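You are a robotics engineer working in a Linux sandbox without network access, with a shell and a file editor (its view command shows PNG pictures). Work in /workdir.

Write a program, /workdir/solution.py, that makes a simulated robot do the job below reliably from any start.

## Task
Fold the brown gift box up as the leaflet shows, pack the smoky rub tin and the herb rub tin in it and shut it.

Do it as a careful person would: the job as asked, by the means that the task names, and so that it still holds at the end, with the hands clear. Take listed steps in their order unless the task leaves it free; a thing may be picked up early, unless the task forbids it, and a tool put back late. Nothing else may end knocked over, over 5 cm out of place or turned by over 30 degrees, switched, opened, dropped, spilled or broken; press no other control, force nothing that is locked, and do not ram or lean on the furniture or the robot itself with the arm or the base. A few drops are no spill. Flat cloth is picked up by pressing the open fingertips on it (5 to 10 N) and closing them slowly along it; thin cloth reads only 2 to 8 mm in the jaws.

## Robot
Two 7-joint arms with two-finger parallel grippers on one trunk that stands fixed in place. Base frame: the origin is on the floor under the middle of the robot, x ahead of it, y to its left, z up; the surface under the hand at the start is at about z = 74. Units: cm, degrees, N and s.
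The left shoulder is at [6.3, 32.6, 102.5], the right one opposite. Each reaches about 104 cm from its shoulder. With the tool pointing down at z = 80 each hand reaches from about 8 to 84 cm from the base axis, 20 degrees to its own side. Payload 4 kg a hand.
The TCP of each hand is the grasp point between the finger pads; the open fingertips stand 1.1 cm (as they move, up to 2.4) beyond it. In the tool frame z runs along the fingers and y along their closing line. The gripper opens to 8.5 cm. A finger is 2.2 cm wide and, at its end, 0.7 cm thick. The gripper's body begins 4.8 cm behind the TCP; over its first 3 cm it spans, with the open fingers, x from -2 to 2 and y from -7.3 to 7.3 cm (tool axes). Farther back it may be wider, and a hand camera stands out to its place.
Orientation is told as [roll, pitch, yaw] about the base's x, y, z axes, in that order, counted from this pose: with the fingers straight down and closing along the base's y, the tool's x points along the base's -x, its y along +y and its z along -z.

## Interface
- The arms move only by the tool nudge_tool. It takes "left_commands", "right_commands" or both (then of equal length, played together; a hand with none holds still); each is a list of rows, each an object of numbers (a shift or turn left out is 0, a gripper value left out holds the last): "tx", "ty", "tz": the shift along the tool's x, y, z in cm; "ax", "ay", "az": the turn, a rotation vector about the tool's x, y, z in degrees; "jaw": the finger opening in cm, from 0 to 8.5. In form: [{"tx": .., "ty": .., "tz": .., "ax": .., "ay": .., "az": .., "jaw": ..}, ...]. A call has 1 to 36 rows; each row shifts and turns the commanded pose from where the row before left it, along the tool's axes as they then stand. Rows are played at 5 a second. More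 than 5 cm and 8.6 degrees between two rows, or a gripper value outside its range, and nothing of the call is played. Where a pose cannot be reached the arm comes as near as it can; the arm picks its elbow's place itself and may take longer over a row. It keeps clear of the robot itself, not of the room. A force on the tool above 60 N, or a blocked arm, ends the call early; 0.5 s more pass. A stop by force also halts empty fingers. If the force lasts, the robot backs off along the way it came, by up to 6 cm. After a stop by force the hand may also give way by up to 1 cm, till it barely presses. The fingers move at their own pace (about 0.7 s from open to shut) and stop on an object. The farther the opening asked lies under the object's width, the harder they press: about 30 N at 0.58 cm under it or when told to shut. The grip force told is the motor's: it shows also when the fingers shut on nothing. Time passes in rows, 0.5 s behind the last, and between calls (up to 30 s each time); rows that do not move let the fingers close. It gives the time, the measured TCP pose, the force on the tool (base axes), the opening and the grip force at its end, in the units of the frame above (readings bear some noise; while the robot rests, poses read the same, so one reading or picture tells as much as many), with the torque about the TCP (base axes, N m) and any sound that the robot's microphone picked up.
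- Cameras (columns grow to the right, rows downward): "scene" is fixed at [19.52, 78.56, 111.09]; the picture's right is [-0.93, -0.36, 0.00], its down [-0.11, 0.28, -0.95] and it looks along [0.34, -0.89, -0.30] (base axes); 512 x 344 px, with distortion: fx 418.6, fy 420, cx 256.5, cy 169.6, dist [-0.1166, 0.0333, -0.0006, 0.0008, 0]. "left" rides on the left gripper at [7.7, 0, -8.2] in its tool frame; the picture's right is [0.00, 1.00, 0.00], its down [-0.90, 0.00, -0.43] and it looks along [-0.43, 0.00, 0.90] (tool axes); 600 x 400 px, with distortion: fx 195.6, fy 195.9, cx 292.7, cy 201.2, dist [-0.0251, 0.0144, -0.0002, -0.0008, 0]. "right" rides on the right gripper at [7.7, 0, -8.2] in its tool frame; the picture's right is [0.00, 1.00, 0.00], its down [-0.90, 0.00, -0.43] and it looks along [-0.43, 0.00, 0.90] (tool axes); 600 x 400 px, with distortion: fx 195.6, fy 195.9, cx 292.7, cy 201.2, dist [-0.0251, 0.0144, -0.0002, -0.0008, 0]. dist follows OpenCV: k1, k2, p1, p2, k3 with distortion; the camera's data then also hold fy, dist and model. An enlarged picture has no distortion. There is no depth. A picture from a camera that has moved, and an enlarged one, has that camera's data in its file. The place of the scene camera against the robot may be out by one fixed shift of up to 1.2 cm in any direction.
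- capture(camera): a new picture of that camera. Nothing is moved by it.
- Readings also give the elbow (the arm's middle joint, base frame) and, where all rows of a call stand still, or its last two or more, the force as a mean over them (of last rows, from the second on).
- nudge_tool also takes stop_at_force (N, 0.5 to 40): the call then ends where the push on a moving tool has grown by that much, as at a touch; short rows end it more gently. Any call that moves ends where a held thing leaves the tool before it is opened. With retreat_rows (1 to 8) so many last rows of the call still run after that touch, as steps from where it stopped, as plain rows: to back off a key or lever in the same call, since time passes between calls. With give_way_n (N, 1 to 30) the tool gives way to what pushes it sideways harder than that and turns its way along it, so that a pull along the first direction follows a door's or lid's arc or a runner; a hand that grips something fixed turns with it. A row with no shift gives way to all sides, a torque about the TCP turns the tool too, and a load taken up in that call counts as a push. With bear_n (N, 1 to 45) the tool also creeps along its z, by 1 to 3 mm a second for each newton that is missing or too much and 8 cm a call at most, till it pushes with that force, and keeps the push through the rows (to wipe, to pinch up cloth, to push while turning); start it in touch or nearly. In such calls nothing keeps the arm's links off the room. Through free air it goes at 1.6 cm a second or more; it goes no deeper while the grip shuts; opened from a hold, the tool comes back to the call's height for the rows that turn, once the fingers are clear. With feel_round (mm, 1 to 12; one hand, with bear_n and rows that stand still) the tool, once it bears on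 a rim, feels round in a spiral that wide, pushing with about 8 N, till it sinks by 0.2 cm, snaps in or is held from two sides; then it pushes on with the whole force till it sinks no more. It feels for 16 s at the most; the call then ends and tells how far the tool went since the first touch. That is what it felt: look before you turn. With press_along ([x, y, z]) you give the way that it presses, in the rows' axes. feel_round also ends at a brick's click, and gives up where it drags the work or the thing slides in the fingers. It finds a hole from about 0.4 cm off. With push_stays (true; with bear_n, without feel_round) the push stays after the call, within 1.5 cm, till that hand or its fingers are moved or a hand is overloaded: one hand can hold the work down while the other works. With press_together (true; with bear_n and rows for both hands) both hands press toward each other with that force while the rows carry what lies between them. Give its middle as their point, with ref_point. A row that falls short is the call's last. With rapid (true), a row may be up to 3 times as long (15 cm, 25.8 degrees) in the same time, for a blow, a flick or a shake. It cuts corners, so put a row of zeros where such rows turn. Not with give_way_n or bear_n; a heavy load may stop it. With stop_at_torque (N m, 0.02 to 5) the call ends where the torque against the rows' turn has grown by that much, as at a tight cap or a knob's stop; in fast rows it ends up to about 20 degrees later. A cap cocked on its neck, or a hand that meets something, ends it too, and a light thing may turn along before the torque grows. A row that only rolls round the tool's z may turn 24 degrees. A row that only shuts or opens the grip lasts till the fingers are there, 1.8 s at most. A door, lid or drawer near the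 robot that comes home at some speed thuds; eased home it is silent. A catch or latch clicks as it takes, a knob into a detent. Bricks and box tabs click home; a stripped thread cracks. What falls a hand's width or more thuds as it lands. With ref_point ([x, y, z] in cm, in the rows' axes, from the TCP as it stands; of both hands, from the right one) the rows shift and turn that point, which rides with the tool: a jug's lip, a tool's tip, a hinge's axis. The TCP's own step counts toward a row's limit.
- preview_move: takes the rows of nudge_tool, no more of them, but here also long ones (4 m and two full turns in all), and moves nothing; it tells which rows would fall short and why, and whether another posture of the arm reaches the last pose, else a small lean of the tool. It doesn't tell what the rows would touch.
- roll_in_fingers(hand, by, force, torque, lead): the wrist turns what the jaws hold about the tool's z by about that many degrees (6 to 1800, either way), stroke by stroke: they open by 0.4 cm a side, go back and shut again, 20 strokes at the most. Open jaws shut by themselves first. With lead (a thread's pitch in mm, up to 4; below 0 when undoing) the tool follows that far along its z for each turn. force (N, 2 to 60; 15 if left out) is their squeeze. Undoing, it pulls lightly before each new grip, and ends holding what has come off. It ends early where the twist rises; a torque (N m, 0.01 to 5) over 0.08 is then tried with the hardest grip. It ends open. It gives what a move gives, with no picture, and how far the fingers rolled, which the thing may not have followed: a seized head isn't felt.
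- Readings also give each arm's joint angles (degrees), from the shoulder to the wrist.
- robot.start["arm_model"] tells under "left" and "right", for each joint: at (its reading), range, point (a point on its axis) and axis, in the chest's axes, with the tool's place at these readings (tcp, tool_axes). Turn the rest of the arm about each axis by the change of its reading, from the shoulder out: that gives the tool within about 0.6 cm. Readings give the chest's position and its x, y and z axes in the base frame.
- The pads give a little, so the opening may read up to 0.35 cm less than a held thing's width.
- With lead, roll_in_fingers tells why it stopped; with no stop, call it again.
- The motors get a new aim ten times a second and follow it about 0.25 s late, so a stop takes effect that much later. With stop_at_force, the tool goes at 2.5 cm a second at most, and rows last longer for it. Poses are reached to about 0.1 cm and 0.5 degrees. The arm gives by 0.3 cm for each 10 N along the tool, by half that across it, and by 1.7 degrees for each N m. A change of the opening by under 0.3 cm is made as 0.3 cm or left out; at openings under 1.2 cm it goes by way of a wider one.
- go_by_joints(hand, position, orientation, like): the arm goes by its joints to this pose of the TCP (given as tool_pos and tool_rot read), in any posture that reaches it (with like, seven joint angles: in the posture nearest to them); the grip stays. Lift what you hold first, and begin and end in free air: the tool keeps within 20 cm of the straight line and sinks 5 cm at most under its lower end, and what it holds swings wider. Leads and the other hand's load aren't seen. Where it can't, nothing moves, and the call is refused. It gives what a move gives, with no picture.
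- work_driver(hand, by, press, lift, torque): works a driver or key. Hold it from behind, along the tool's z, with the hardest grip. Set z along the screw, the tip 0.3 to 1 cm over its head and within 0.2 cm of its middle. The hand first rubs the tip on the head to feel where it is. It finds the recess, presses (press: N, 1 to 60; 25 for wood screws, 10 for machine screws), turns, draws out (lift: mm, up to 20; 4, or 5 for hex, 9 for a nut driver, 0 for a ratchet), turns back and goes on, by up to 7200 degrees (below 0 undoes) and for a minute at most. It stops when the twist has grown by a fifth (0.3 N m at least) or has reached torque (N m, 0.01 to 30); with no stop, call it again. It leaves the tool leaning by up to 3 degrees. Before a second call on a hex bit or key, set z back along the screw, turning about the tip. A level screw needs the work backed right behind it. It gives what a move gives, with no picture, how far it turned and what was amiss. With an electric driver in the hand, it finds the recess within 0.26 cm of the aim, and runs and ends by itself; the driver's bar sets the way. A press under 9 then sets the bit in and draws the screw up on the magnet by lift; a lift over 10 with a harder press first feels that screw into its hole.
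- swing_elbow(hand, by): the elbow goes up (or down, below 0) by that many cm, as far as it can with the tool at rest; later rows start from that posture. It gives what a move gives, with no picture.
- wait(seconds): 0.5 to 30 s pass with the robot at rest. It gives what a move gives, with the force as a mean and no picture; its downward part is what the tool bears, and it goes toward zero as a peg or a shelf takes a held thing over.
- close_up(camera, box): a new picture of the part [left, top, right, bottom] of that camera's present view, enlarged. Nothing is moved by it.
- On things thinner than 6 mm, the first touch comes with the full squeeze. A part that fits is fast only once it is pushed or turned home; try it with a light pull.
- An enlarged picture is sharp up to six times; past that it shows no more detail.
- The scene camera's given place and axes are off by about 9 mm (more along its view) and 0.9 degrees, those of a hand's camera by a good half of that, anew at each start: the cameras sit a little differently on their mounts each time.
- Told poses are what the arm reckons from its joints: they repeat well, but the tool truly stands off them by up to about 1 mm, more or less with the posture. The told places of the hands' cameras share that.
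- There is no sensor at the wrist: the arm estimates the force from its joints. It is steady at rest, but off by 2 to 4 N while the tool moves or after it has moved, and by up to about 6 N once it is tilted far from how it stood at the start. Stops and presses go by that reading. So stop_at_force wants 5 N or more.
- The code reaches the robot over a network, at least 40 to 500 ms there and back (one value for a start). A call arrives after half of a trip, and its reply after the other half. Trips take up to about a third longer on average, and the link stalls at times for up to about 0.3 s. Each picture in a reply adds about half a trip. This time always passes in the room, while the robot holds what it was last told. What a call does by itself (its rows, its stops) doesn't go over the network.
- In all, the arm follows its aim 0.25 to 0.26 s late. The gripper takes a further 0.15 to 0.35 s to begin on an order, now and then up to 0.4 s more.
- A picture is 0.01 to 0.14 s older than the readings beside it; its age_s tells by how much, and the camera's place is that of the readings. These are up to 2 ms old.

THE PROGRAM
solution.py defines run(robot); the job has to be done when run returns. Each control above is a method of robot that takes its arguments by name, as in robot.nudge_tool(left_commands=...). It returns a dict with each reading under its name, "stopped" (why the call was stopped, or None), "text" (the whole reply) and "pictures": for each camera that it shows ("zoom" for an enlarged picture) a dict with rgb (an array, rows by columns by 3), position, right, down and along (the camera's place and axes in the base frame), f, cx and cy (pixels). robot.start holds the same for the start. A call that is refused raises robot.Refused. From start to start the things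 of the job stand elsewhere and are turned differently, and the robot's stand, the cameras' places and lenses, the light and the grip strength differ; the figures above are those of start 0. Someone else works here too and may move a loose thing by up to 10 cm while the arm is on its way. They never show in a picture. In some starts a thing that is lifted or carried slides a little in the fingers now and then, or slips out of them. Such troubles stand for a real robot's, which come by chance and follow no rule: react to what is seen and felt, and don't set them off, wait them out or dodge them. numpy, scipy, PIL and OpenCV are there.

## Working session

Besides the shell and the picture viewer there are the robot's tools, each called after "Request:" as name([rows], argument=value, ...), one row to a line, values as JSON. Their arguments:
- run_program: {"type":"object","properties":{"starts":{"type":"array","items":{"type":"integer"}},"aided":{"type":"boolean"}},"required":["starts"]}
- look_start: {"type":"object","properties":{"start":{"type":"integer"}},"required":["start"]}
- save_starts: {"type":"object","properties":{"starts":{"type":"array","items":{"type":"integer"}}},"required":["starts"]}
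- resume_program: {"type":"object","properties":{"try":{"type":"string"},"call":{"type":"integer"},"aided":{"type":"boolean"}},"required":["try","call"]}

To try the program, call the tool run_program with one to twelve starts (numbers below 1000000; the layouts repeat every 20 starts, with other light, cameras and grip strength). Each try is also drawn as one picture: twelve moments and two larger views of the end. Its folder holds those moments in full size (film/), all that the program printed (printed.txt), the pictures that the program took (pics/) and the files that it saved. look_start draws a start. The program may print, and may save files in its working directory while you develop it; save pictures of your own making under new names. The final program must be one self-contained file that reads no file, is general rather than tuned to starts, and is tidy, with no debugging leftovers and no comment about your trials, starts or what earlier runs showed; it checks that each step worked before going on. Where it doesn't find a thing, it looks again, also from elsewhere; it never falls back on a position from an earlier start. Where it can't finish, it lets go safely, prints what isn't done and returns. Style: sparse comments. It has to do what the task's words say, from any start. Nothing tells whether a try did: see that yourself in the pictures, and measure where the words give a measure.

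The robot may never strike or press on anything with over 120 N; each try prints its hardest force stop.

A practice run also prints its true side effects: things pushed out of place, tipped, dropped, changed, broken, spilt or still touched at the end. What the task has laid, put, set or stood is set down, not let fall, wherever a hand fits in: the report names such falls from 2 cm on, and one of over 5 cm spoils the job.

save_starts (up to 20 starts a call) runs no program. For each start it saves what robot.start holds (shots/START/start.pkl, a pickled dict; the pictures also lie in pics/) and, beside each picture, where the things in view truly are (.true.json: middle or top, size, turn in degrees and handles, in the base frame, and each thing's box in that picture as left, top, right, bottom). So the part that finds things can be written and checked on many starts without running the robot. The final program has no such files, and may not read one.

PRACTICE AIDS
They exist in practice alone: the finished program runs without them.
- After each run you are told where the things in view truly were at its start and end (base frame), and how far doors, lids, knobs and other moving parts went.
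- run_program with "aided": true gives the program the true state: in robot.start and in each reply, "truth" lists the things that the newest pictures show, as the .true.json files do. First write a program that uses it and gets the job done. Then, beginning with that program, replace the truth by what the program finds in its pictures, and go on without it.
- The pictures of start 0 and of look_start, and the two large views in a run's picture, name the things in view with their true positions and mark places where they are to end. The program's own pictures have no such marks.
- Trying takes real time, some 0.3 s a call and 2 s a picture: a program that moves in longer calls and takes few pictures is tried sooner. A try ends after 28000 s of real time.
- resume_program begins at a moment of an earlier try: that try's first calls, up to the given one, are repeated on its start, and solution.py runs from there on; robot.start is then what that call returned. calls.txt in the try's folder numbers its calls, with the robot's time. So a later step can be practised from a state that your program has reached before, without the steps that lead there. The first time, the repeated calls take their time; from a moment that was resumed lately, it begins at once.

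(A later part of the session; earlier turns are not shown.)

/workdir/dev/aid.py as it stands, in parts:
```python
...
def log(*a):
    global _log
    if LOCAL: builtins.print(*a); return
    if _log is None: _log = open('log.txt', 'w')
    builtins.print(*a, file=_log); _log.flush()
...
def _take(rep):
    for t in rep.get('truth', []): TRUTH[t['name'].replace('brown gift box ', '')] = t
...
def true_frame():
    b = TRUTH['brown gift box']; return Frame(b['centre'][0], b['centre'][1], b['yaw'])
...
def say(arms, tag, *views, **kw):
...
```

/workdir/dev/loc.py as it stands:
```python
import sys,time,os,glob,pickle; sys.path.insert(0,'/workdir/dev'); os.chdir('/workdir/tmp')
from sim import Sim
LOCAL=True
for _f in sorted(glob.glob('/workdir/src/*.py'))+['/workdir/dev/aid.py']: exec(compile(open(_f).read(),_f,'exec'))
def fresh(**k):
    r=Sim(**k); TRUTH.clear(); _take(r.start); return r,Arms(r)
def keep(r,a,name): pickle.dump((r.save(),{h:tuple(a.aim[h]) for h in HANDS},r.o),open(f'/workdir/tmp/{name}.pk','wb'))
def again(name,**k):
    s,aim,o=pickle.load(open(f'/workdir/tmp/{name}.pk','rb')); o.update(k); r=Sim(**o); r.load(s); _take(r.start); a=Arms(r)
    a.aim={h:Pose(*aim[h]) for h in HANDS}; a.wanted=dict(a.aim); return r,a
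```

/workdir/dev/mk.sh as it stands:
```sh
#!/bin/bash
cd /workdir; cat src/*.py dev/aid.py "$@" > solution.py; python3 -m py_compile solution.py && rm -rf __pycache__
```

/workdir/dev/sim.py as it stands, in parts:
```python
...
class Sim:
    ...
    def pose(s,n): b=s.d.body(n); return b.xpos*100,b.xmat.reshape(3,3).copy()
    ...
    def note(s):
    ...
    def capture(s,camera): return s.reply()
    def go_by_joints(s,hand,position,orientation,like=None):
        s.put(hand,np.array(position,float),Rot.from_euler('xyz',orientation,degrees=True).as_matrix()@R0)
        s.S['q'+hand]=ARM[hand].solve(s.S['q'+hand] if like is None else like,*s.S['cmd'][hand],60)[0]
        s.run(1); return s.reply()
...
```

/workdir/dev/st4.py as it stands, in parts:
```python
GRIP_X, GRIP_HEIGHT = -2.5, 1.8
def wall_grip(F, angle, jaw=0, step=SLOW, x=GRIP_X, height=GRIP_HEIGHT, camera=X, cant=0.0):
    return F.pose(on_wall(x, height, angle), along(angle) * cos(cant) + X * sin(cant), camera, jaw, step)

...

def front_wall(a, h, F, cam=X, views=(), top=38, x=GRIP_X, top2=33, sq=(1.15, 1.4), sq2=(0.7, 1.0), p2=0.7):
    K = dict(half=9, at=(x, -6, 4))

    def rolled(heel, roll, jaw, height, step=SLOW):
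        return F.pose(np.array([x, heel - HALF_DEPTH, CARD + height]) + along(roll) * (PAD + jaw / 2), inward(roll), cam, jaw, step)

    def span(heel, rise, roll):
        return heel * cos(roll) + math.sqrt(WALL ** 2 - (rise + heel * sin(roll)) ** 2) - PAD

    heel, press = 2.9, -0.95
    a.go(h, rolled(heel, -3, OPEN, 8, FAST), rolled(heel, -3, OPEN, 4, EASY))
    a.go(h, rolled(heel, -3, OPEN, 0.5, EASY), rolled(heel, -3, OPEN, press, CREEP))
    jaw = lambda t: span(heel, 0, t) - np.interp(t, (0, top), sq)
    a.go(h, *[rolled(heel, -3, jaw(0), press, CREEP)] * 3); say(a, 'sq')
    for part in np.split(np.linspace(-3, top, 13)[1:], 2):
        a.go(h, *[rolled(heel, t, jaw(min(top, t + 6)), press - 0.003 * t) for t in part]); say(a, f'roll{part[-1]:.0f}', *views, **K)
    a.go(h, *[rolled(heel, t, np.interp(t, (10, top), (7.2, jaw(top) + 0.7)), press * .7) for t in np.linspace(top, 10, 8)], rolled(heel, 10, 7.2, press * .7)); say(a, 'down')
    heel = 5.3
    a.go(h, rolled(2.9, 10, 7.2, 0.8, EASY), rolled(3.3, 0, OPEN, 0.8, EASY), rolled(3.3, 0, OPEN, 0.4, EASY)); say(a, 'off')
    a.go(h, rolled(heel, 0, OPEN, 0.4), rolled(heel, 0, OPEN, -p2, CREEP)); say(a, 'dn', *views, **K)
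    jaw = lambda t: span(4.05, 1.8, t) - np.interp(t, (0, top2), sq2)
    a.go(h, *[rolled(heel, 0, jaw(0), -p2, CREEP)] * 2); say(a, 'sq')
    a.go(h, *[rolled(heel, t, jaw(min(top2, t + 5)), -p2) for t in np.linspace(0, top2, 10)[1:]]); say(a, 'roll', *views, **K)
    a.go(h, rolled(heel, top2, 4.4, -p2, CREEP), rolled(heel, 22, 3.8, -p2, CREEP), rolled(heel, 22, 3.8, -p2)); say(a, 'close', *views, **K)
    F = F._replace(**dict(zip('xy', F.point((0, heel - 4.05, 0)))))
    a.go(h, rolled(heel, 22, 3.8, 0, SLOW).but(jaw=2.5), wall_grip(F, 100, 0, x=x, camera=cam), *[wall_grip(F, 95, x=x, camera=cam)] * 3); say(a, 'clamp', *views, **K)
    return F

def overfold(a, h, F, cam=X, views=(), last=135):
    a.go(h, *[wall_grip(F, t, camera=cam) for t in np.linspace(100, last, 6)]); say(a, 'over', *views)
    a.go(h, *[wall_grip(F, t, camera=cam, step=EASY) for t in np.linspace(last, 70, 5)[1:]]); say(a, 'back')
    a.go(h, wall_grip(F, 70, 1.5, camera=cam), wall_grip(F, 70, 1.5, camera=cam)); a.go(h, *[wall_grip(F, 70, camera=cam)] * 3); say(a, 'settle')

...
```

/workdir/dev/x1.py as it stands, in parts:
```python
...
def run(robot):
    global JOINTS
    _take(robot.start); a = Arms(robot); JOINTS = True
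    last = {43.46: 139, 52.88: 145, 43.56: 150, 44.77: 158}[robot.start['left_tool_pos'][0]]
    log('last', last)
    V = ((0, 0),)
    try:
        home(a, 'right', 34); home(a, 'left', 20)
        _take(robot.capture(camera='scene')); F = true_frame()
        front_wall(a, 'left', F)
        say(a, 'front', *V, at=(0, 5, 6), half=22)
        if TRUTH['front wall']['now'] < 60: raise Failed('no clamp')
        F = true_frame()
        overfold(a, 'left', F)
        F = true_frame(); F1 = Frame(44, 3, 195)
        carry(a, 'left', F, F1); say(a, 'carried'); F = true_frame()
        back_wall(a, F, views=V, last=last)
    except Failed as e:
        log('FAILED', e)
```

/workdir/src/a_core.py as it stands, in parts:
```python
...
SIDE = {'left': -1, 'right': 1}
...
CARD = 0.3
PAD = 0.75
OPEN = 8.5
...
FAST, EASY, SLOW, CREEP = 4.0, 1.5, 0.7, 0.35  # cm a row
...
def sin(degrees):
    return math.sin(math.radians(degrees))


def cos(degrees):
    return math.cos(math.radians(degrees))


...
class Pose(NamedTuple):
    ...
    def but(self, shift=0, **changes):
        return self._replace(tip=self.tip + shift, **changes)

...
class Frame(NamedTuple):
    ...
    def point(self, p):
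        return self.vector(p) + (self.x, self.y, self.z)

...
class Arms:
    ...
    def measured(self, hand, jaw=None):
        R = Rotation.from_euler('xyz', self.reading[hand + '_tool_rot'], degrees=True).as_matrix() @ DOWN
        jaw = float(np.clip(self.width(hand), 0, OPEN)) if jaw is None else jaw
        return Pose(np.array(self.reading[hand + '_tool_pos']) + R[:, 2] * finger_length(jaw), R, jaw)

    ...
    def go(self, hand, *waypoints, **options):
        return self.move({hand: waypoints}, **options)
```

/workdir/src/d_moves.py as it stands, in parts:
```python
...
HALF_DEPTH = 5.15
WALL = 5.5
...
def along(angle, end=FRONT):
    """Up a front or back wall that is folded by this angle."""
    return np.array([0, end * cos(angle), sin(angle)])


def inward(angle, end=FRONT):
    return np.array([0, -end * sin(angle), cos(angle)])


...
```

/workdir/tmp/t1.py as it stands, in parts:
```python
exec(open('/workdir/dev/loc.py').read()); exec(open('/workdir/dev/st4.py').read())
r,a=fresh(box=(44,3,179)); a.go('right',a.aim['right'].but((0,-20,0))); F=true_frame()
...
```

```bash
cd /workdir && for d in runs/022*; do echo $d; head -14 $d/log.txt | cut -c1-130; done; ls runs/023_start29 runs/023_start29/*
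```

```text
runs/022_start29
last 145 (1.2, (1.1, 1.2, 1.3, 1.4))
sq t12.8  box[43.1, -2.1, 74.2] 178.0 t0 L:F[-4 10 26] w5.25 e1.2 R:F[1 0 2] w8.51 e0.1 
roll9 g15.6 t14.3 FW=11 box[43.2, -2.4, 74.1] 178.0 t0 L:F[-2  8 23] w5.15 e1.2 R:F[1 0 2] w8.51 e0.1 
roll21 g15.8 t15.8 FW=23 box[43.2, -2.4, 74.1] 178.0 t0 L:F[-2  6 23] w5.15 e1.1 R:F[1 0 2] w8.51 e0.1 
roll33 g16.3 t17.2 FW=35 box[43.2, -2.4, 74.1] 179.0 t0 L:F[-2  6 24] w5.21 e1.2 R:F[0 0 2] w8.51 e0.1 
roll48 g14.4 t19.3 FW=50 box[43.2, -2.4, 74.1] 179.0 t0 L:F[-1  7 23] w5.21 e1.2 R:F[1 0 2] w8.51 e0.1 
off t23.2 FW=21 box[43.1, -2.4, 74.2] 179.0 t0 L:F[ 0  0 -1] w6.8 e0.2 R:F[0 0 1] w8.51 e0.0 
clamp t29.6 FW=31 box[43.0, -4.9, 74.1] 179.0 t0 L:F[1 1 2] w0.56 e0.2 R:F[0 0 2] w8.51 e0.0 
  STOP stopped in row 14 (left hand): the held thing left the tool; the commanded pose is now the
over t39.1 FW=22 box[42.9, -7.9, 74.2] 178.0 t0 L:F[1 0 0] w0.0 e0.1 R:F[ 0 -1  1] w8.51 e0.0 
front t43.6 FW=22 box[42.9, -7.9, 74.2] 178.0 t0 L:F[ 0  0 -2] w3.0 e0.1 R:F[0 0 1] w8.51 e0.0 
  STOP stopped in row 6 (right hand): the force on the tool passed its limit at 60 N (the reading
FAILED the arm was stopped: stopped in row 6 (right hand): the force on the tool passed its limit at 60 N (the readings are from a
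runs/022_start49
last 150 (1.0, (1.1, 1.4, 1.7, 1.9))
sq t9.9  box[43.1, -2.1, 74.1] 179.0 t0 L:F[-4 11 22] w5.37 e1.2 R:F[ 0  1 -1] w8.53 e0.1 
roll9 g17.4 t11.2 FW=9 box[43.2, -2.5, 74.1] 178.0 t0 L:F[-3  7 22] w5.51 e1.2 R:F[ 0  0 -1] w8.53 e0.0 
roll21 g19.9 t12.5 FW=21 box[43.2, -2.5, 74.1] 178.0 t0 L:F[-4  7 23] w5.59 e1.2 R:F[ 0  1 -1] w8.53 e0.0 
roll33 g20.4 t13.7 FW=32 box[43.2, -2.5, 74.1] 178.0 t0 L:F[-1  7 24] w5.64 e1.2 R:F[ 0  1 -1] w8.53 e0.1 
  STOP stopped in row 6 (left hand): the held thing left the tool; the commanded pose is now the 
roll48 g0.0 t17.0 FW=14 box[43.3, -2.6, 74.1] 178.0 t0 L:F[ 4  2 19] w4.89 e1.0 R:F[-1  1 -1] w8.53 e0.1 
off t21.1 FW=14 box[43.1, -3.1, 74.2] 178.0 t0 L:F[0 0 0] w7.05 e0.0 R:F[ 0  1 -1] w8.53 e0.1 
sq t27.8 FW=15 box[43.1, -3.4, 74.1] 178.0 t0 L:F[-5  9 24] w5.24 e1.2 R:F[ 0  1 -1] w8.53 e0.1 
roll9 g16.4 t29.8 FW=26 box[43.1, -3.4, 74.1] 178.0 t0 L:F[-4 10 26] w5.43 e1.2 R:F[ 0  2 -1] w8.53 e0.1 
roll21 g19.1 t31.0 FW=37 box[43.1, -3.5, 74.1] 178.0 t0 L:F[-3 10 26] w5.56 e1.2 R:F[ 0  1 -1] w8.53 e0.1 
roll33 g16.0 t32.7 FW=49 box[43.1, -3.5, 74.1] 178.0 t0 L:F[-3 10 24] w5.59 e1.3 R:F[ 0  2 -1] w8.53 e0.1 
roll48 g14.6 t34.5 FW=64 box[43.2, -3.6, 74.1] 177.0 t0 L:F[-1 10 24] w5.56 e1.3 R:F[ 0  2 -1] w8.53 e0.1 
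off t39.1 FW=29 box[43.0, -3.8, 74.2] 178.0 t0 L:F[-1 -1  0] w7.05 e0.1 R:F[0 2 0] w8.53 e0.0 
runs/022_start69
last 162 (1.3, (1.0, 1.3, 1.5, 1.6))
sq t25.2  box[43.3, -2.6, 74.2] 179.0 t0 L:F[-3  8 22] w4.83 e1.1 R:F[-2  1  2] w8.51 e0.0 
roll9 g18.0 t26.3 FW=10 box[43.3, -2.8, 74.1] 179.0 t0 L:F[-2  8 24] w5.09 e1.2 R:F[-2  2  2] w8.51 e0.0 
roll21 g20.3 t27.5 FW=22 box[43.3, -2.8, 74.1] 179.0 t0 L:F[-4  7 24] w5.13 e1.3 R:F[-2  2  2] w8.51 e0.0 
roll33 g19.9 t28.6 FW=34 box[43.3, -2.8, 74.1] 179.0 t0 L:F[-4  5 24] w5.13 e1.3 R:F[-2  2  1] w8.51 e0.0 
roll48 g15.8 t30.4 FW=50 box[43.3, -2.8, 74.1] 179.0 t0 L:F[-3  5 27] w5.05 e1.4 R:F[-2  2  1] w8.51 e0.1 
off t34.4 FW=19 box[43.1, -2.6, 74.1] 179.0 t0 L:F[-1  1  0] w6.73 e0.1 R:F[0 2 2] w8.51 e0.0 
clamp t40.1 FW=19 box[42.9, -5.4, 74.2] 178.0 t0 L:F[-1  0  0] w0.0 e0.1 R:F[-1  2  2] w8.51 e0.0 
over t49.0 FW=19 box[42.9, -5.4, 74.2] 178.0 t0 L:F[0 0 0] w0.0 e0.1 R:F[0 2 0] w8.51 e0.0 
front t52.9 FW=19 box[42.9, -5.4, 74.2] 178.0 t0 L:F[-1  2 -1] w3.0 e0.1 R:F[-1  2  0] w8.51 e0.0 
sq t60.8 FW=19 box[42.9, -4.8, 74.2] 179.0 t0 L:F[ 1  0 -1] w0.0 e0.2 R:F[ -4 -10  27] w4.41 e1.1 
roll9 g20.0 t62.0 FW=19 TF=12 box[43.0, -4.7, 74.2] 178.0 t0 L:F[ 0  0 -2] w0.0 e0.2 R:F[-4 -9 34] w4.41 e1.3 
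roll21 g22.2 t63.1 FW=19 TF=24 box[43.0, -4.7, 74.2] 178.0 t0 L:F[ 1  0 -2] w0.0 e0.2 R:F[-5 -6 34] w4.45 e1.5 
roll33 g22.6 t64.3 FW=19 TF=36 box[43.0, -4.7, 74.2] 178.0 t0 L:F[ 1  0 -2] w0.0 e0.2 R:F[-3 -7 37] w4.48 e1.5 
runs/022_start9
last 139 (1.0, (1.1, 1.3, 1.5, 1.6))
sq t24.7  box[43.2, -2.2, 74.1] 179.0 t0 L:F[-4  9 20] w5.55 e1.1 R:F[ 2 -2 -1] w8.51 e0.1 
roll9 g15.3 t25.9 FW=11 box[43.2, -2.2, 74.1] 179.0 t0 L:F[-5  9 21] w5.66 e1.1 R:F[ 2 -2 -1] w8.51 e0.1 
  STOP stopped in row 3 (left hand): the held thing left the tool; the commanded pose is now the 
roll21 g1.6 t28.6 FW=3 box[43.0, -2.1, 74.1] 179.0 t0 L:F[0 0 7] w5.4 e0.3 R:F[ 2 -2 -1] w8.51 e0.0 
roll33 g0.0 t29.8 FW=3 box[43.1, -2.1, 74.2] 179.0 t0 L:F[-1  2  4] w5.32 e0.1 R:F[ 2 -2 -1] w8.51 e0.0 
roll48 g0.0 t31.6 FW=3 box[43.1, -2.4, 74.1] 179.0 t0 L:F[-6  7 15] w4.98 e0.7 R:F[ 2 -2 -1] w8.51 e0.0 
off t35.6 FW=3 box[43.0, -3.0, 74.2] 179.0 t0 L:F[-1  0  0] w7.07 e0.1 R:F[ 2 -1  0] w8.51 e0.1 
sq t41.5 FW=3 box[43.1, -3.4, 74.1] 179.0 t0 L:F[-5 13 25] w5.55 e1.1 R:F[ 2 -1  0] w8.51 e0.1 
roll9 g16.6 t42.6 FW=13 box[43.1, -3.5, 74.1] 179.0 t0 L:F[-3 11 22] w5.78 e1.1 R:F[ 2 -1  0] w8.51 e0.0 
roll21 g18.3 t43.8 FW=22 box[43.1, -3.5, 74.1] 179.0 t0 L:F[-1 10 19] w6.04 e0.9 R:F[2 0 1] w8.51 e0.0 
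roll33 g16.1 t45.0 FW=33 box[43.1, -3.9, 74.1] 179.0 t0 L:F[ 0  6 16] w5.85 e0.8 R:F[2 0 1] w8.51 e0.0 
  STOP stopped in row 4 (left hand): the held thing left the tool; the commanded pose is now the 
roll48 g0.0 t47.9 FW=10 box[43.1, -4.5, 74.1] 179.0 t0 L:F[-4  7 19] w4.9 e0.6 R:F[2 0 1] w8.51 e0.0 
runs/023_start29/calls.txt
runs/023_start29/film.png
runs/023_start29/g.pk
runs/023_start29/printed.txt
runs/023_start29/solution.py

runs/023_start29:
calls.txt
film
film.png
g.pk
pics
printed.txt
solution.py

runs/023_start29/film:
00_0s.png
01_0s.png
02_6s.png
03_6s.png
04_6s.png
05_12s.png
06_12s.png
07_17s.png
08_17s.png
09_17s.png
10_20s.png
11_20s.png

runs/023_start29/pics:
000_left.json
000_left.png
000_right.json
000_right.png
000_scene.json
000_scene.png
004_zoom.json
004_zoom.png
007_zoom.json
007_zoom.png
011_zoom.json
011_zoom.png
015_zoom.json
015_zoom.png
```

```bash
cd /workdir && cat > dev/x2.py <<'EOF'
POSTURE = {'left': [-6, 28, -38, 80, 17, 79, 148], 'right': [-10, 33, -46, 85, 24, 72, 142]}
def home(a, h, y=26):
    a.note(a.robot.go_by_joints(hand=h, position=[48, -SIDE[h] * y, 102], orientation=[0, 0, 0], like=POSTURE[h]))
    a.aim[h] = a.wanted[h] = a.measured(h)
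def trial(a, h, heel, start, press, sq, sq2, x=-2.5):
    F = true_frame(); log('--', heel, start, press, sq, sq2)
    def rolled(roll, jaw, height, step=SLOW):
        return F.pose(np.array([x, heel - HALF_DEPTH, CARD + height]) + along(roll) * (PAD + jaw / 2), inward(roll), X, jaw, step)
    span = heel + WALL - PAD; wide = min(OPEN, span + 0.85)
    a.go(h, rolled(start, wide, 1.5, FAST), rolled(start, wide, 1.5))
    a.go(h, rolled(start, wide, 0.4, EASY), rolled(start, wide, -press, CREEP)); say(a, 'dn')
    a.go(h, *[rolled(start, span - sq, -press, CREEP)] * 3); say(a, 'sq')
    a.go(h, rolled(1, span - sq, -press, CREEP), *[rolled(1, span - sq2, -press, CREEP)] * 2); say(a, 'r1')
    a.go(h, rolled(5, span - sq2, -press, CREEP)); say(a, 'r5')
    a.go(h, rolled(9, span - sq2, -press, CREEP), rolled(14, span - sq2, -press, CREEP)); say(a, 'r14')
    a.go(h, *[rolled(14, wide, -press * .6, CREEP)] * 2, rolled(5, wide, 1.5, EASY))
def run(robot):
    _take(robot.start); a = Arms(robot)
    try:
        home(a, 'right', 34); home(a, 'left', 20)
        _take(robot.capture(camera='scene'))
        for v in [(1.25, -3, 1.1, 1.25, 1.25), (2.9, -3, .95, 1.15, 1.15), (2.9, -3, 1.1, 1.5, 1.5), (2.9, -1.5, 1.1, 1.25, 1.25), (2.9, -3, 1.1, .5, 1.3),
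                  (2.0, -3, 1.1, 1.25, 1.25), (2.0, -2, 1.0, .5, 1.3), (1.25, -3, 1.0, .5, 1.3), (2.9, -1.5, .8, .5, 1.3)]:
            trial(a, 'left', *v)
    except Failed as e:
        log('FAILED', e)
EOF
dev/mk.sh dev/x2.py; cat > tmp/t3.py <<'EOF'
exec(open('/workdir/dev/loc.py').read()); exec(open('/workdir/dev/x2.py').read())
r,a=fresh(box=(43.1,-1.8,179)); home(a,'right',34); home(a,'left',20)
r.hits=lambda:''
trial(a,'left',1.25,-3,1.1,1.25,1.25); trial(a,'left',2.9,-3,.95,1.15,1.15)
EOF
python3 tmp/t3.py | grep -v '^ *$'
```

```text
-- 1.25 -3 1.1 1.25 1.25
dn t6.0  box(43.1,-1.8,0.0) 179 t0 L:F0,-1,26 w7.05 g5 e1.1 
sq t7.7  box(43.1,-2.3,0.0) 179 t0 L:F0,14,26 w5.14 g19 e1.3 
r1 t9.0 FW=3 box(43.1,-2.4,0.0) 179 t0 L:F0,12,25 w5.06 g15 e1.1 
r5 t9.9 FW=6 box(43.1,-2.4,0.0) 179 t0 L:F0,12,25 w5.02 g12 e1.1 
r14 t11.2 FW=15 box(43.1,-2.5,0.0) 179 t0 L:F0,11,26 w4.94 g10 e1.1 
-- 2.9 -3 0.95 1.15 1.15
dn t15.5  box(43.1,-2.5,0.0) 179 t0 L:F0,-1,24 w8.54 g4 e1.1 
sq t17.2  box(43.0,-2.8,0.0) 179 t0 L:F0,15,23 w6.86 g17 e1.2 
r1 t18.5 FW=3 box(43.0,-3.0,0.0) 179 t0 L:F0,11,20 w6.78 g13 e0.9 
r5 t19.4 FW=8 box(43.0,-3.1,0.0) 179 t0 L:F0,11,20 w6.74 g11 e0.9 
r14 t20.7 FW=19 box(43.0,-3.1,0.0) 179 t0 L:F0,10,21 w6.64 g8 e0.9 
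```

Request:
run_program(starts=[49], aided=true)

```text
start 49: the program ran to its end; ended at 105 s after 67 calls; force stops 0; side effects: none; picture: runs/025_start49/film.png
truly, at the start (base frame, cm): brown gift box middle [43.1, -1.8, 74.1], turned 179.0 degrees; smoky rub tin middle [55.9, 13.4, 75.2], turned 132.0 degrees; brown gift box inside top [43.1, -2.2, 74.3], turned 179.0 degrees; herb rub tin middle [40.1, -45.0, 75.2], turned -117.0 degrees; brown gift box tuck flap middle [42.6, -24.8, 74.1], turned to -0.0 degrees (shut 90.0, open 0.0); brown gift box left lid wing middle [52.0, -17.7, 74.1], turned to 0.0 degrees (shut 90.0, open 0.0); brown gift box lid middle [42.8, -17.5, 74.1], turned to -0.0 degrees (shut 90.0, open 0.0); brown gift box front wall middle [43.2, 6.0, 74.1], turned to 0.0 degrees (shut 90.0, open 0.0); brown gift box left front ear middle [53.5, 5.7, 74.1], turned to -0.0 degrees (shut 90.0, open 0.0); brown gift box right front ear middle [33.0, 6.1, 74.1], turned to -0.0 degrees (shut 90.0, open 0.0); brown gift box left back ear middle [53.2, -9.8, 74.1], turned to 0.0 degrees (shut 90.0, open 0.0); brown gift box right lid wing middle [33.6, -17.4, 74.1], turned to 0.0 degrees (shut 90.0, open 0.0); brown gift box back wall middle [42.9, -9.8, 74.1], turned to -0.0 degrees (shut 90.0, open 0.0); gift box leaflet middle [85.0, -22.5, 87.3], turned -95.0 degrees; brown gift box left outer wall middle [54.2, -2.1, 74.1], turned to -0.0 degrees (shut 90.0, open 0.0); brown gift box right outer wall middle [32.0, -1.6, 74.1], turned to -0.0 degrees (shut 90.0, open 0.0)
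truly, at the end (base frame, cm): brown gift box middle [43.4, -8.3, 74.2], turned 179.0 degrees; smoky rub tin middle [55.9, 13.4, 75.2], turned 132.0 degrees; brown gift box inside top [43.4, -8.7, 74.3], turned 179.0 degrees; herb rub tin middle [40.1, -45.0, 75.2], turned -117.0 degrees; brown gift box front wall middle [43.5, -0.5, 74.5], turned to 6.5 degrees (shut 90.0, open 0.0); brown gift box left front ear middle [53.7, -0.8, 74.5], turned to 0.5 degrees (shut 90.0, open 0.0); brown gift box left outer wall middle [54.5, -8.5, 74.2], turned to 0.5 degrees (shut 90.0, open 0.0); brown gift box right front ear middle [33.3, -0.4, 74.5], turned to 0.4 degrees (shut 90.0, open 0.0); brown gift box left wall top middle [57.6, -8.6, 74.2], turned to -0.2 degrees (shut 90.0, open 0.0); brown gift box right outer wall middle [32.3, -8.2, 74.2], turned to 0.1 degrees (shut 90.0, open 0.0); brown gift box back wall middle [43.3, -16.3, 74.2], turned to -0.0 degrees (shut 90.0, open 0.0); brown gift box left inner wall middle [60.6, -8.6, 74.2], turned to -0.1 degrees (shut 90.0, open 0.0); brown gift box left back ear middle [53.5, -16.3, 74.2], turned to 0.5 degrees (shut 90.0, open 0.0); brown gift box right wall top middle [29.2, -8.1, 74.2], turned to -0.1 degrees (shut 90.0, open 0.0); brown gift box right back ear middle [33.0, -15.9, 74.2], turned to 0.5 degrees (shut 90.0, open 0.0); brown gift box right inner wall middle [26.2, -8.1, 74.2], turned to -0.1 degrees (shut 90.0, open 0.0)
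truly, parts that move: brown gift box tuck flap turns from 90 (shut) to 0 (open) degrees: -0 at the start, -0 to -0 on the way, -0 at the end; brown gift box left lid wing turns from 90 (shut) to 0 (open) degrees: 0 at the start, 0 to 0 on the way, 0 at the end; brown gift box lid turns from 90 (shut) to 0 (open) degrees: -0 at the start, -0 to -0 on the way, -0 at the end; brown gift box front wall turns from 90 (shut) to 0 (open) degrees: 0 at the start, 0 to 21.6 on the way, 6.5 at the end; brown gift box left front ear turns from 90 (shut) to 0 (open) degrees: -0 at the start, -0 to 0.5 on the way, 0.5 at the end; brown gift box right front ear turns from 90 (shut) to 0 (open) degrees: -0 at the start, -0 to 0.5 on the way, 0.4 at the end; brown gift box left back ear turns from 90 (shut) to 0 (open) degrees: 0 at the start, 0 to 0.5 on the way, 0.5 at the end; brown gift box right lid wing turns from 90 (shut) to 0 (open) degrees: 0 at the start, 0 to 0 on the way, 0 at the end
```

```bash
cd /workdir && cut -c1-100 runs/025_start49/log.txt
```

```text
-- 1.25 -3 1.1 1.25 1.25
dn t8.0  box(43.1,-1.8,-0.1) 179 t0 L:F-5,4,21 w7.45 g9 e1.0 
sq t9.8  box(43.2,-2.2,-0.1) 179 t0 L:F-3,10,22 w5.24 g16 e1.2 
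r1 t11.2 FW=3 box(43.3,-2.8,0.0) 178 t0 L:F-1,5,17 w5.05 g12 e1.0 
r5 t12.1 FW=7 box(43.3,-2.8,-0.1) 178 t0 L:F-2,5,19 w5.05 g12 e1.0 
r14 t13.6 FW=16 box(43.3,-2.8,-0.1) 178 t0 L:F1,5,16 w5.0 g12 e1.0 
-- 2.9 -3 0.95 1.15 1.15
dn t18.2  box(43.1,-2.5,-0.1) 179 t0 L:F-4,4,21 w8.61 g1 e1.0 
sq t19.9  box(43.2,-3.2,-0.1) 178 t0 L:F-2,8,20 w6.75 g9 e1.1 
r1 t21.4 FW=2 box(43.3,-3.4,-0.1) 178 t0 L:F0,6,15 w6.8 g10 e0.8 
r5 t22.3 FW=8 box(43.3,-3.5,-0.1) 178 t0 L:F0,5,14 w6.8 g10 e0.8 
  STOP stopped in row 4 (left hand): the held thing left the tool; the commanded pose is now the 
r14 t25.2  box(43.1,-3.3,-0.1) 179 t0 L:F1,-3,6 w6.64 g2 e0.4 
-- 2.9 -3 1.1 1.5 1.5
dn t30.0  box(43.1,-3.3,-0.1) 179 t0 L:F-6,5,25 w8.56 g2 e1.2 
sq t31.8  box(43.3,-4.1,-0.1) 178 t0 L:F-2,11,22 w6.56 g15 e1.2 
r1 t33.2 FW=3 box(43.3,-4.5,-0.1) 179 t0 L:F-1,9,19 w6.51 g14 e0.9 
r5 t34.2 FW=7 box(43.3,-4.5,-0.1) 179 t0 L:F0,8,17 w6.51 g14 e0.9 
r14 t35.6 FW=18 box(43.3,-4.5,-0.1) 179 t0 L:F0,6,15 w6.48 g13 e0.8 
-- 2.9 -1.5 1.1 1.25 1.25
dn t40.4 FW=2 box(43.1,-4.4,-0.1) 179 t0 L:F-6,4,22 w8.56 g1 e1.0 
sq t42.4 FW=3 box(43.3,-5.0,-0.1) 179 t0 L:F-2,8,19 w6.89 g19 e1.0 
r1 t43.6 FW=5 box(43.3,-5.4,-0.1) 178 t0 L:F-1,7,18 w6.72 g13 e1.0 
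r5 t44.7 FW=10 box(43.3,-5.4,-0.1) 179 t0 L:F0,6,16 w6.67 g12 e0.9 
r14 t46.0 FW=20 box(43.3,-5.4,-0.1) 179 t0 L:F0,6,15 w6.67 g12 e0.8 
-- 2.9 -3 1.1 0.5 1.3
dn t51.0 FW=4 box(43.2,-4.8,-0.1) 179 t0 L:F-6,6,25 w8.61 g1 e1.2 
sq t53.1 FW=4 box(43.3,-4.7,-0.1) 179 t0 L:F-4,10,22 w7.64 g13 e1.1 
r1 t54.8 FW=4 box(43.4,-5.8,-0.1) 178 t0 L:F0,6,15 w6.8 g13 e0.8 
r5 t55.8 FW=8 box(43.4,-5.8,-0.1) 178 t0 L:F0,5,13 w6.72 g12 e0.7 
r14 t57.3 FW=14 box(43.4,-6.1,-0.1) 179 t0 L:F2,3,8 w6.59 g7 e0.4 
-- 2.0 -3 1.1 1.25 1.25
dn t63.3 FW=5 box(43.3,-6.2,-0.1) 179 t0 L:F-5,5,23 w7.97 g11 e1.0 
sq t66.0 FW=6 box(43.4,-6.9,-0.1) 178 t0 L:F-2,8,23 w5.75 g10 e1.2 
r1 t67.4 FW=8 box(43.4,-7.0,-0.1) 178 t0 L:F-2,8,19 w5.83 g12 e1.0 
r5 t68.4 FW=12 box(43.4,-7.0,-0.1) 178 t0 L:F-1,7,17 w5.81 g12 e0.9 
r14 t69.8 FW=22 box(43.5,-7.0,-0.1) 178 t0 L:F0,5,16 w5.81 g12 e0.9 
-- 2.0 -2 1.0 0.5 1.3
dn t75.0 FW=5 box(43.3,-6.8,-0.1) 178 t0 L:F-4,2,19 w7.91 g8 e0.9 
sq t76.6 FW=5 box(43.4,-6.8,-0.1) 178 t0 L:F-4,6,19 w6.51 g10 e1.0 
r1 t78.0 FW=7 box(43.5,-7.7,-0.1) 178 t0 L:F-2,7,17 w5.64 g10 e1.0 
r5 t79.5 FW=11 box(43.5,-7.7,-0.1) 178 t0 L:F0,6,15 w5.75 g11 e0.9 
r14 t80.9 FW=20 box(43.5,-7.8,-0.1) 178 t0 L:F0,5,14 w5.72 g10 e0.8 
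-- 1.25 -3 1.0 0.5 1.3
dn t86.0 FW=5 box(43.3,-7.5,-0.1) 178 t0 L:F-6,5,22 w7.13 g8 e1.0 
sq t87.6 FW=5 box(43.4,-7.4,-0.1) 178 t0 L:F-4,9,22 w5.81 g14 e1.1 
r1 t89.2 FW=8 box(43.4,-8.2,-0.1) 177 t0 L:F1,7,18 w5.08 g15 e1.0 
r5 t90.2 FW=12 box(43.4,-8.2,-0.1) 177 t0 L:F0,8,18 w5.08 g15 e1.0 
r14 t91.6 FW=21 box(43.4,-8.3,-0.1) 178 t0 L:F1,5,16 w5.05 g14 e0.9 
-- 2.9 -1.5 0.8 0.5 1.3
dn t97.3 FW=6 box(43.3,-7.4,-0.1) 179 t0 L:F-4,2,17 w8.56 g1 e0.7 
sq t98.9 FW=6 box(43.4,-7.4,-0.1) 179 t0 L:F-3,6,16 w7.48 g10 e0.7 
r1 t100.3 FW=8 box(43.5,-8.2,-0.1) 178 t0 L:F0,6,14 w6.56 g10 e0.8 
r5 t101.3 FW=12 box(43.5,-8.3,-0.1) 178 t0 L:F2,4,12 w6.64 g9 e0.6 
r14 t102.7 FW=6 box(43.5,-8.6,-0.1) 179 t0 L:F2,-1,7 w6.45 g2 e0.4 
```

```bash
cd /workdir && python3 - <<'EOF'
s=open('dev/st4.py').read()
i=s.index('def front_wall'); j=s.index('def overfold')
new='''def front_wall(a, h, F, cam=X, views=(), heel=1.5, top=45, x=GRIP_X, top2=33, sq=(1.3, 1.5), sq2=(0.7, 1.0), p2=0.7):
    K = dict(half=9, at=(x, -6, 4))

    def rolled(heel, roll, jaw, height, step=SLOW):
        return F.pose(np.array([x, heel - HALF_DEPTH, CARD + height]) + along(roll) * (PAD + jaw / 2), inward(roll), cam, jaw, step)

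    def span(heel, rise, roll):
        return heel * cos(roll) + math.sqrt(WALL ** 2 - (rise + heel * sin(roll)) ** 2) - PAD

    press = lambda t: -np.interp(t, (-3, 5, 21, 48), (1.1, 1.3, 1.45, 1.55))
    wide = span(heel, 0, 0) + 0.9
    jaw = lambda t: span(heel, 0, t) - np.interp(t, (0, top), sq)
    a.go(h, rolled(heel, -3, wide, 8, FAST), rolled(heel, -3, wide, 4, EASY))
    a.go(h, rolled(heel, -3, wide, 0.5, EASY), rolled(heel, -3, wide, press(-3), CREEP))
    a.go(h, *[rolled(heel, -3, jaw(0), press(-3), CREEP)] * 3); say(a, 'sq')
    for part in np.split(np.linspace(-3, top, 13)[1:], 3):
        a.go(h, *[rolled(heel, t, jaw(min(top, t + 6)), press(t)) for t in part]); say(a, f'roll{part[-1]:.0f}', *views, **K)
    a.go(h, *[rolled(heel, t, np.interp(t, (10, top), (wide, jaw(top) + 0.7)), -0.7) for t in np.linspace(top, 10, 8)], rolled(heel, 10, wide, -0.7)); say(a, 'down')
    a.go(h, rolled(heel, 10, wide, 0.8, EASY), rolled(3.0, 0, OPEN, 0.8, EASY), rolled(3.0, 0, OPEN, 0.4, EASY)); say(a, 'off')
    heel = 6.0
    a.go(h, rolled(heel, 0, OPEN, 0.4), rolled(heel, 0, OPEN, -p2, CREEP)); say(a, 'dn', *views, **K)
    jaw = lambda t: span(4.05, 1.8, t) - np.interp(t, (0, top2), sq2)
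    a.go(h, *[rolled(heel, 0, jaw(0), -p2, CREEP)] * 2); say(a, 'sq')
    for part in np.split(np.linspace(0, top2, 10)[1:], 3):
        a.go(h, *[rolled(heel, t, jaw(min(top2, t + 5)), -p2) for t in part]); say(a, f'roll{part[-1]:.0f}')
    a.go(h, rolled(heel, top2, 4.4, -p2, CREEP), rolled(heel, 22, 3.8, -p2, CREEP), rolled(heel, 22, 3.8, -p2)); say(a, 'close', *views, **K)
    F = F._replace(**dict(zip('xy', F.point((0, heel - 4.05, 0)))))
    a.go(h, rolled(heel, 22, 3.8, 0, SLOW).but(jaw=2.5), wall_grip(F, 100, 0, x=x, camera=cam), *[wall_grip(F, 95, x=x, camera=cam)] * 3); say(a, 'clamp', *views, **K)
    return F

'''
open('dev/st4.py','w').write(s[:i]+new+s[j:])
s=open('dev/x1.py').read()
s=s.replace("front_wall(a, 'left', F)","log(front_wall(a, 'left', F, heel={139: 1.25, 145: 1.5, 150: 1.8, 158: 1.5}[last]))")
open('dev/x1.py','w').write(s)
EOF
dev/mk.sh dev/st4.py dev/x1.py
```

```text
(no output)
```

Request:
run_program(starts=[9,29,49], aided=true)

```text
start 9: the program ran to its end; ended at 51 s after 20 calls; force stops 0; side effects: none; picture: runs/026_start9/film.png
truly, at the start (base frame, cm): brown gift box middle [43.1, -1.8, 74.1], turned 179.0 degrees; smoky rub tin middle [55.9, 13.4, 75.2], turned 132.0 degrees; brown gift box inside top [43.1, -2.2, 74.3], turned 179.0 degrees; herb rub tin middle [40.1, -45.0, 75.2], turned -117.0 degrees; brown gift box front wall middle [43.2, 6.0, 74.1], turned to 0.0 degrees (shut 90.0, open 0.0); brown gift box tuck flap middle [42.6, -24.8, 74.1], turned to -0.0 degrees (shut 90.0, open 0.0); brown gift box left front ear middle [53.5, 5.7, 74.1], turned to -0.0 degrees (shut 90.0, open 0.0); brown gift box right front ear middle [33.0, 6.1, 74.1], turned to -0.0 degrees (shut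 90.0, open 0.0); brown gift box left lid wing middle [52.0, -17.7, 74.1], turned to 0.0 degrees (shut 90.0, open 0.0); brown gift box lid middle [42.8, -17.5, 74.1], turned to -0.0 degrees (shut 90.0, open 0.0); brown gift box left outer wall middle [54.2, -2.1, 74.1], turned to -0.0 degrees (shut 90.0, open 0.0); brown gift box right outer wall middle [32.0, -1.6, 74.1], turned to -0.0 degrees (shut 90.0, open 0.0); brown gift box left wall top middle [57.3, -2.1, 74.1], turned to -0.0 degrees (shut 90.0, open 0.0); brown gift box right wall top middle [28.9, -1.6, 74.1], turned to -0.0 degrees (shut 90.0, open 0.0); brown gift box left inner wall middle [60.3, -2.2, 74.1], turned to -0.0 degrees (shut 90.0, open 0.0); brown gift box right inner wall middle [25.9, -1.5, 74.1], turned to -0.0 degrees (shut 90.0, open 0.0)
truly, at the end (base frame, cm): brown gift box middle [43.2, -2.0, 74.1], turned 179.0 degrees; smoky rub tin middle [55.9, 13.4, 75.2], turned 132.0 degrees; brown gift box inside top [43.2, -2.4, 74.3], turned 179.0 degrees; herb rub tin middle [40.1, -45.0, 75.2], turned -117.0 degrees; brown gift box front wall middle [43.3, 5.9, 74.2], turned to 0.0 degrees (shut 90.0, open 0.0); brown gift box left outer wall middle [54.3, -2.2, 74.2], turned to 0.1 degrees (shut 90.0, open 0.0); brown gift box left front ear middle [53.6, 5.6, 74.2], turned to 0.1 degrees (shut 90.0, open 0.0); brown gift box back wall middle [43.0, -9.9, 74.1], turned to 0.0 degrees (shut 90.0, open 0.0); brown gift box left wall top middle [57.4, -2.3, 74.2], turned to -0.1 degrees (shut 90.0, open 0.0); brown gift box left back ear middle [53.2, -9.9, 74.2], turned to 0.0 degrees (shut 90.0, open 0.0); brown gift box right front ear middle [33.1, 6.0, 74.2], turned to 0.0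 degrees (shut 90.0, open 0.0); brown gift box right outer wall middle [32.1, -1.7, 74.2], turned to 0.0 degrees (shut 90.0, open 0.0); brown gift box left inner wall middle [60.3, -2.3, 74.2], turned to -0.0 degrees (shut 90.0, open 0.0); brown gift box right back ear middle [32.8, -9.5, 74.2], turned to 0.2 degrees (shut 90.0, open 0.0); brown gift box right wall top middle [29.0, -1.7, 74.2], turned to -0.0 degrees (shut 90.0, open 0.0); brown gift box lid middle [42.8, -17.6, 74.2], turned to 0.0 degrees (shut 90.0, open 0.0)
truly, parts that move: brown gift box front wall turns from 90 (shut) to 0 (open) degrees: 0 at the start, 0 to 0.3 on the way, 0 at the end; brown gift box tuck flap turns from 90 (shut) to 0 (open) degrees: -0 at the start, -0 to -0 on the way, -0 at the end; brown gift box left front ear turns from 90 (shut) to 0 (open) degrees: -0 at the start, -0 to 0.1 on the way, 0.1 at the end; brown gift box right front ear turns from 90 (shut) to 0 (open) degrees: -0 at the start, -0 to 0.1 on the way, 0 at the end; brown gift box left lid wing turns from 90 (shut) to 0 (open) degrees: 0 at the start, 0 to 0 on the way, 0 at the end; brown gift box lid turns from 90 (shut) to 0 (open) degrees: -0 at the start, -0 to -0 on the way, 0 at the end; brown gift box left outer wall turns from 90 (shut) to 0 (open) degrees: -0 at the start, -0 to 0.6 on the way, 0.1 at the end; brown gift box right outer wall turns from 90 (shut) to 0 (open) degrees: -0 at the start, -0 to 0.2 on the way, 0 at the end

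start 29: the program ran to its end; ended at 46 s after 22 calls; force stops 0; side effects: none; picture: runs/026_start29/film.png
truly, at the start (base frame, cm): brown gift box middle [43.1, -1.8, 74.1], turned 179.0 degrees; smoky rub tin middle [55.9, 13.4, 75.2], turned 132.0 degrees; brown gift box inside top [43.1, -2.2, 74.3], turned 179.0 degrees; herb rub tin middle [40.1, -45.0, 75.2], turned -117.0 degrees; brown gift box left front ear middle [53.5, 5.7, 74.1], turned to -0.0 degrees (shut 90.0, open 0.0); brown gift box front wall middle [43.2, 6.0, 74.1], turned to 0.0 degrees (shut 90.0, open 0.0); brown gift box left outer wall middle [54.2, -2.1, 74.1], turned to -0.0 degrees (shut 90.0, open 0.0); brown gift box left wall top middle [57.3, -2.1, 74.1], turned to -0.0 degrees (shut 90.0, open 0.0); brown gift box left inner wall middle [60.3, -2.2, 74.1], turned to -0.0 degrees (shut 90.0, open 0.0); brown gift box right front ear middle [33.0, 6.1, 74.1], turned to -0.0 degrees (shut 90.0, open 0.0); brown gift box left back ear middle [53.2, -9.8, 74.1], turned to 0.0 degrees (shut 90.0, open 0.0); brown gift box tuck flap middle [42.6, -24.8, 74.1], turned to -0.0 degrees (shut 90.0, open 0.0); brown gift box back wall middle [42.9, -9.8, 74.1], turned to -0.0 degrees (shut 90.0, open 0.0); brown gift box right outer wall middle [32.0, -1.6, 74.1], turned to -0.0 degrees (shut 90.0, open 0.0); brown gift box lid middle [42.8, -17.5, 74.1], turned to -0.0 degrees (shut 90.0, open 0.0); brown gift box left lid wing middle [52.0, -17.7, 74.1], turned to 0.0 degrees (shut 90.0, open 0.0)
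truly, at the end (base frame, cm): brown gift box middle [42.9, -2.6, 74.1], turned 178.0 degrees; smoky rub tin middle [55.9, 13.4, 75.2], turned 132.0 degrees; brown gift box inside top [42.9, -3.0, 74.3], turned 178.0 degrees; herb rub tin middle [40.1, -45.0, 75.2], turned -117.0 degrees; brown gift box front wall middle [43.1, 5.3, 74.4], turned to 4.3 degrees (shut 90.0, open 0.0); brown gift box left front ear middle [53.3, 4.9, 74.4], turned to 0.4 degrees (shut 90.0, open 0.0); brown gift box left outer wall middle [54.0, -2.9, 74.2], turned to 0.1 degrees (shut 90.0, open 0.0); brown gift box back wall middle [42.7, -10.5, 74.1], turned to -0.0 degrees (shut 90.0, open 0.0); brown gift box left wall top middle [57.1, -2.9, 74.2], turned to -0.1 degrees (shut 90.0, open 0.0); brown gift box right front ear middle [32.9, 5.5, 74.3], turned to 0.0 degrees (shut 90.0, open 0.0); brown gift box left back ear middle [52.9, -10.6, 74.2], turned to 0.4 degrees (shut 90.0, open 0.0); brown gift box right outer wall middle [31.8, -2.3, 74.2], turned to 0.1 degrees (shut 90.0, open 0.0); brown gift box left inner wall middle [60.1, -3.0, 74.2], turned to -0.1 degrees (shut 90.0, open 0.0); brown gift box right back ear middle [32.5, -10.0, 74.2], turned to 0.2 degrees (shut 90.0, open 0.0); brown gift box right wall top middle [28.7, -2.2, 74.2], turned to -0.1 degrees (shut 90.0, open 0.0); brown gift box lid middle [42.5, -18.2, 74.2], turned to 0.0 degrees (shut 90.0, open 0.0)
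truly, parts that move: brown gift box left front ear turns from 90 (shut) to 0 (open) degrees: -0 at the start, -0 to 0.4 on the way, 0.4 at the end; brown gift box front wall turns from 90 (shut) to 0 (open) degrees: 0 at the start, 0 to 14.3 on the way, 4.3 at the end; brown gift box left outer wall turns from 90 (shut) to 0 (open) degrees: -0 at the start, -0 to 0.5 on the way, 0.1 at the end; brown gift box left wall top turns from 90 (shut) to 0 (open) degrees: -0 at the start, -0.1 to -0 on the way, -0.1 at the end; brown gift box left inner wall turns from 90 (shut) to 0 (open) degrees: -0 at the start, -0.1 to -0 on the way, -0.1 at the end; brown gift box right front ear turns from 90 (shut) to 0 (open) degrees: -0 at the start, -0 to -0 on the way, 0 at the end; brown gift box left back ear turns from 90 (shut) to 0 (open) degrees: 0 at the start, 0 to 0.4 on the way, 0.4 at the end; brown gift box tuck flap turns from 90 (shut) to 0 (open) degrees: -0 at the start, -0 to -0 on the way, -0 at the end

start 49: the program ran to its end; ended at 36 s after 20 calls; force stops 0; side effects: none; picture: runs/026_start49/film.png
truly, at the start (base frame, cm): brown gift box middle [43.1, -1.8, 74.1], turned 179.0 degrees; smoky rub tin middle [55.9, 13.4, 75.2], turned 132.0 degrees; brown gift box inside top [43.1, -2.2, 74.3], turned 179.0 degrees; herb rub tin middle [40.1, -45.0, 75.2], turned -117.0 degrees; brown gift box tuck flap middle [42.6, -24.8, 74.1], turned to -0.0 degrees (shut 90.0, open 0.0); brown gift box left lid wing middle [52.0, -17.7, 74.1], turned to 0.0 degrees (shut 90.0, open 0.0); brown gift box lid middle [42.8, -17.5, 74.1], turned to -0.0 degrees (shut 90.0, open 0.0); brown gift box front wall middle [43.2, 6.0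, 74.1], turned to 0.0 degrees (shut 90.0, open 0.0); brown gift box left front ear middle [53.5, 5.7, 74.1], turned to -0.0 degrees (shut 90.0, open 0.0); brown gift box right front ear middle [33.0, 6.1, 74.1], turned to -0.0 degrees (shut 90.0, open 0.0); brown gift box left back ear middle [53.2, -9.8, 74.1], turned to 0.0 degrees (shut 90.0, open 0.0); brown gift box right lid wing middle [33.6, -17.4, 74.1], turned to 0.0 degrees (shut 90.0, open 0.0); brown gift box back wall middle [42.9, -9.8, 74.1], turned to -0.0 degrees (shut 90.0, open 0.0); gift box leaflet middle [85.0, -22.5, 87.3], turned -95.0 degrees; brown gift box left outer wall middle [54.2, -2.1, 74.1], turned to -0.0 degrees (shut 90.0, open 0.0); brown gift box right outer wall middle [32.0, -1.6, 74.1], turned to -0.0 degrees (shut 90.0, open 0.0)
truly, at the end (base frame, cm): brown gift box middle [43.2, -2.3, 74.1], turned 179.0 degrees; smoky rub tin middle [55.9, 13.4, 75.2], turned 132.0 degrees; brown gift box inside top [43.2, -2.7, 74.3], turned 179.0 degrees; herb rub tin middle [40.1, -45.0, 75.2], turned -117.0 degrees; brown gift box front wall middle [43.3, 5.5, 74.2], turned to 0.1 degrees (shut 90.0, open 0.0); brown gift box left front ear middle [53.6, 5.2, 74.2], turned to 0.3 degrees (shut 90.0, open 0.0); brown gift box left outer wall middle [54.3, -2.5, 74.2], turned to 0.1 degrees (shut 90.0, open 0.0); brown gift box back wall middle [43.1, -10.3, 74.1], turned to -0.0 degrees (shut 90.0, open 0.0); brown gift box left wall top middle [57.4, -2.6, 74.2], turned to -0.1 degrees (shut 90.0, open 0.0); brown gift box right front ear middle [33.1, 5.6, 74.2], turned to 0.0 degrees (shut 90.0, open 0.0); brown gift box left back ear middle [53.3, -10.3, 74.2], turned to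 0.3 degrees (shut 90.0, open 0.0); brown gift box right outer wall middle [32.1, -2.2, 74.2], turned to 0.0 degrees (shut 90.0, open 0.0); brown gift box left inner wall middle [60.4, -2.6, 74.2], turned to -0.0 degrees (shut 90.0, open 0.0); brown gift box right back ear middle [32.8, -9.9, 74.2], turned to 0.3 degrees (shut 90.0, open 0.0); brown gift box right wall top middle [29.0, -2.1, 74.2], turned to -0.0 degrees (shut 90.0, open 0.0); brown gift box lid middle [42.9, -18.0, 74.2], turned to 0.0 degrees (shut 90.0, open 0.0)
truly, parts that move: brown gift box tuck flap turns from 90 (shut) to 0 (open) degrees: -0 at the start, -0 to -0 on the way, -0 at the end; brown gift box left lid wing turns from 90 (shut) to 0 (open) degrees: 0 at the start, 0 to 0 on the way, 0 at the end; brown gift box lid turns from 90 (shut) to 0 (open) degrees: -0 at the start, -0 to -0 on the way, 0 at the end; brown gift box front wall turns from 90 (shut) to 0 (open) degrees: 0 at the start, 0 to 0.1 on the way, 0.1 at the end; brown gift box left front ear turns from 90 (shut) to 0 (open) degrees: -0 at the start, -0 to 0.3 on the way, 0.3 at the end; brown gift box right front ear turns from 90 (shut) to 0 (open) degrees: -0 at the start, -0 to -0 on the way, 0 at the end; brown gift box left back ear turns from 90 (shut) to 0 (open) degrees: 0 at the start, 0 to 0.3 on the way, 0.3 at the end; brown gift box right lid wing turns from 90 (shut) to 0 (open) degrees: 0 at the start, 0 to 0 on the way, 0 at the end
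```

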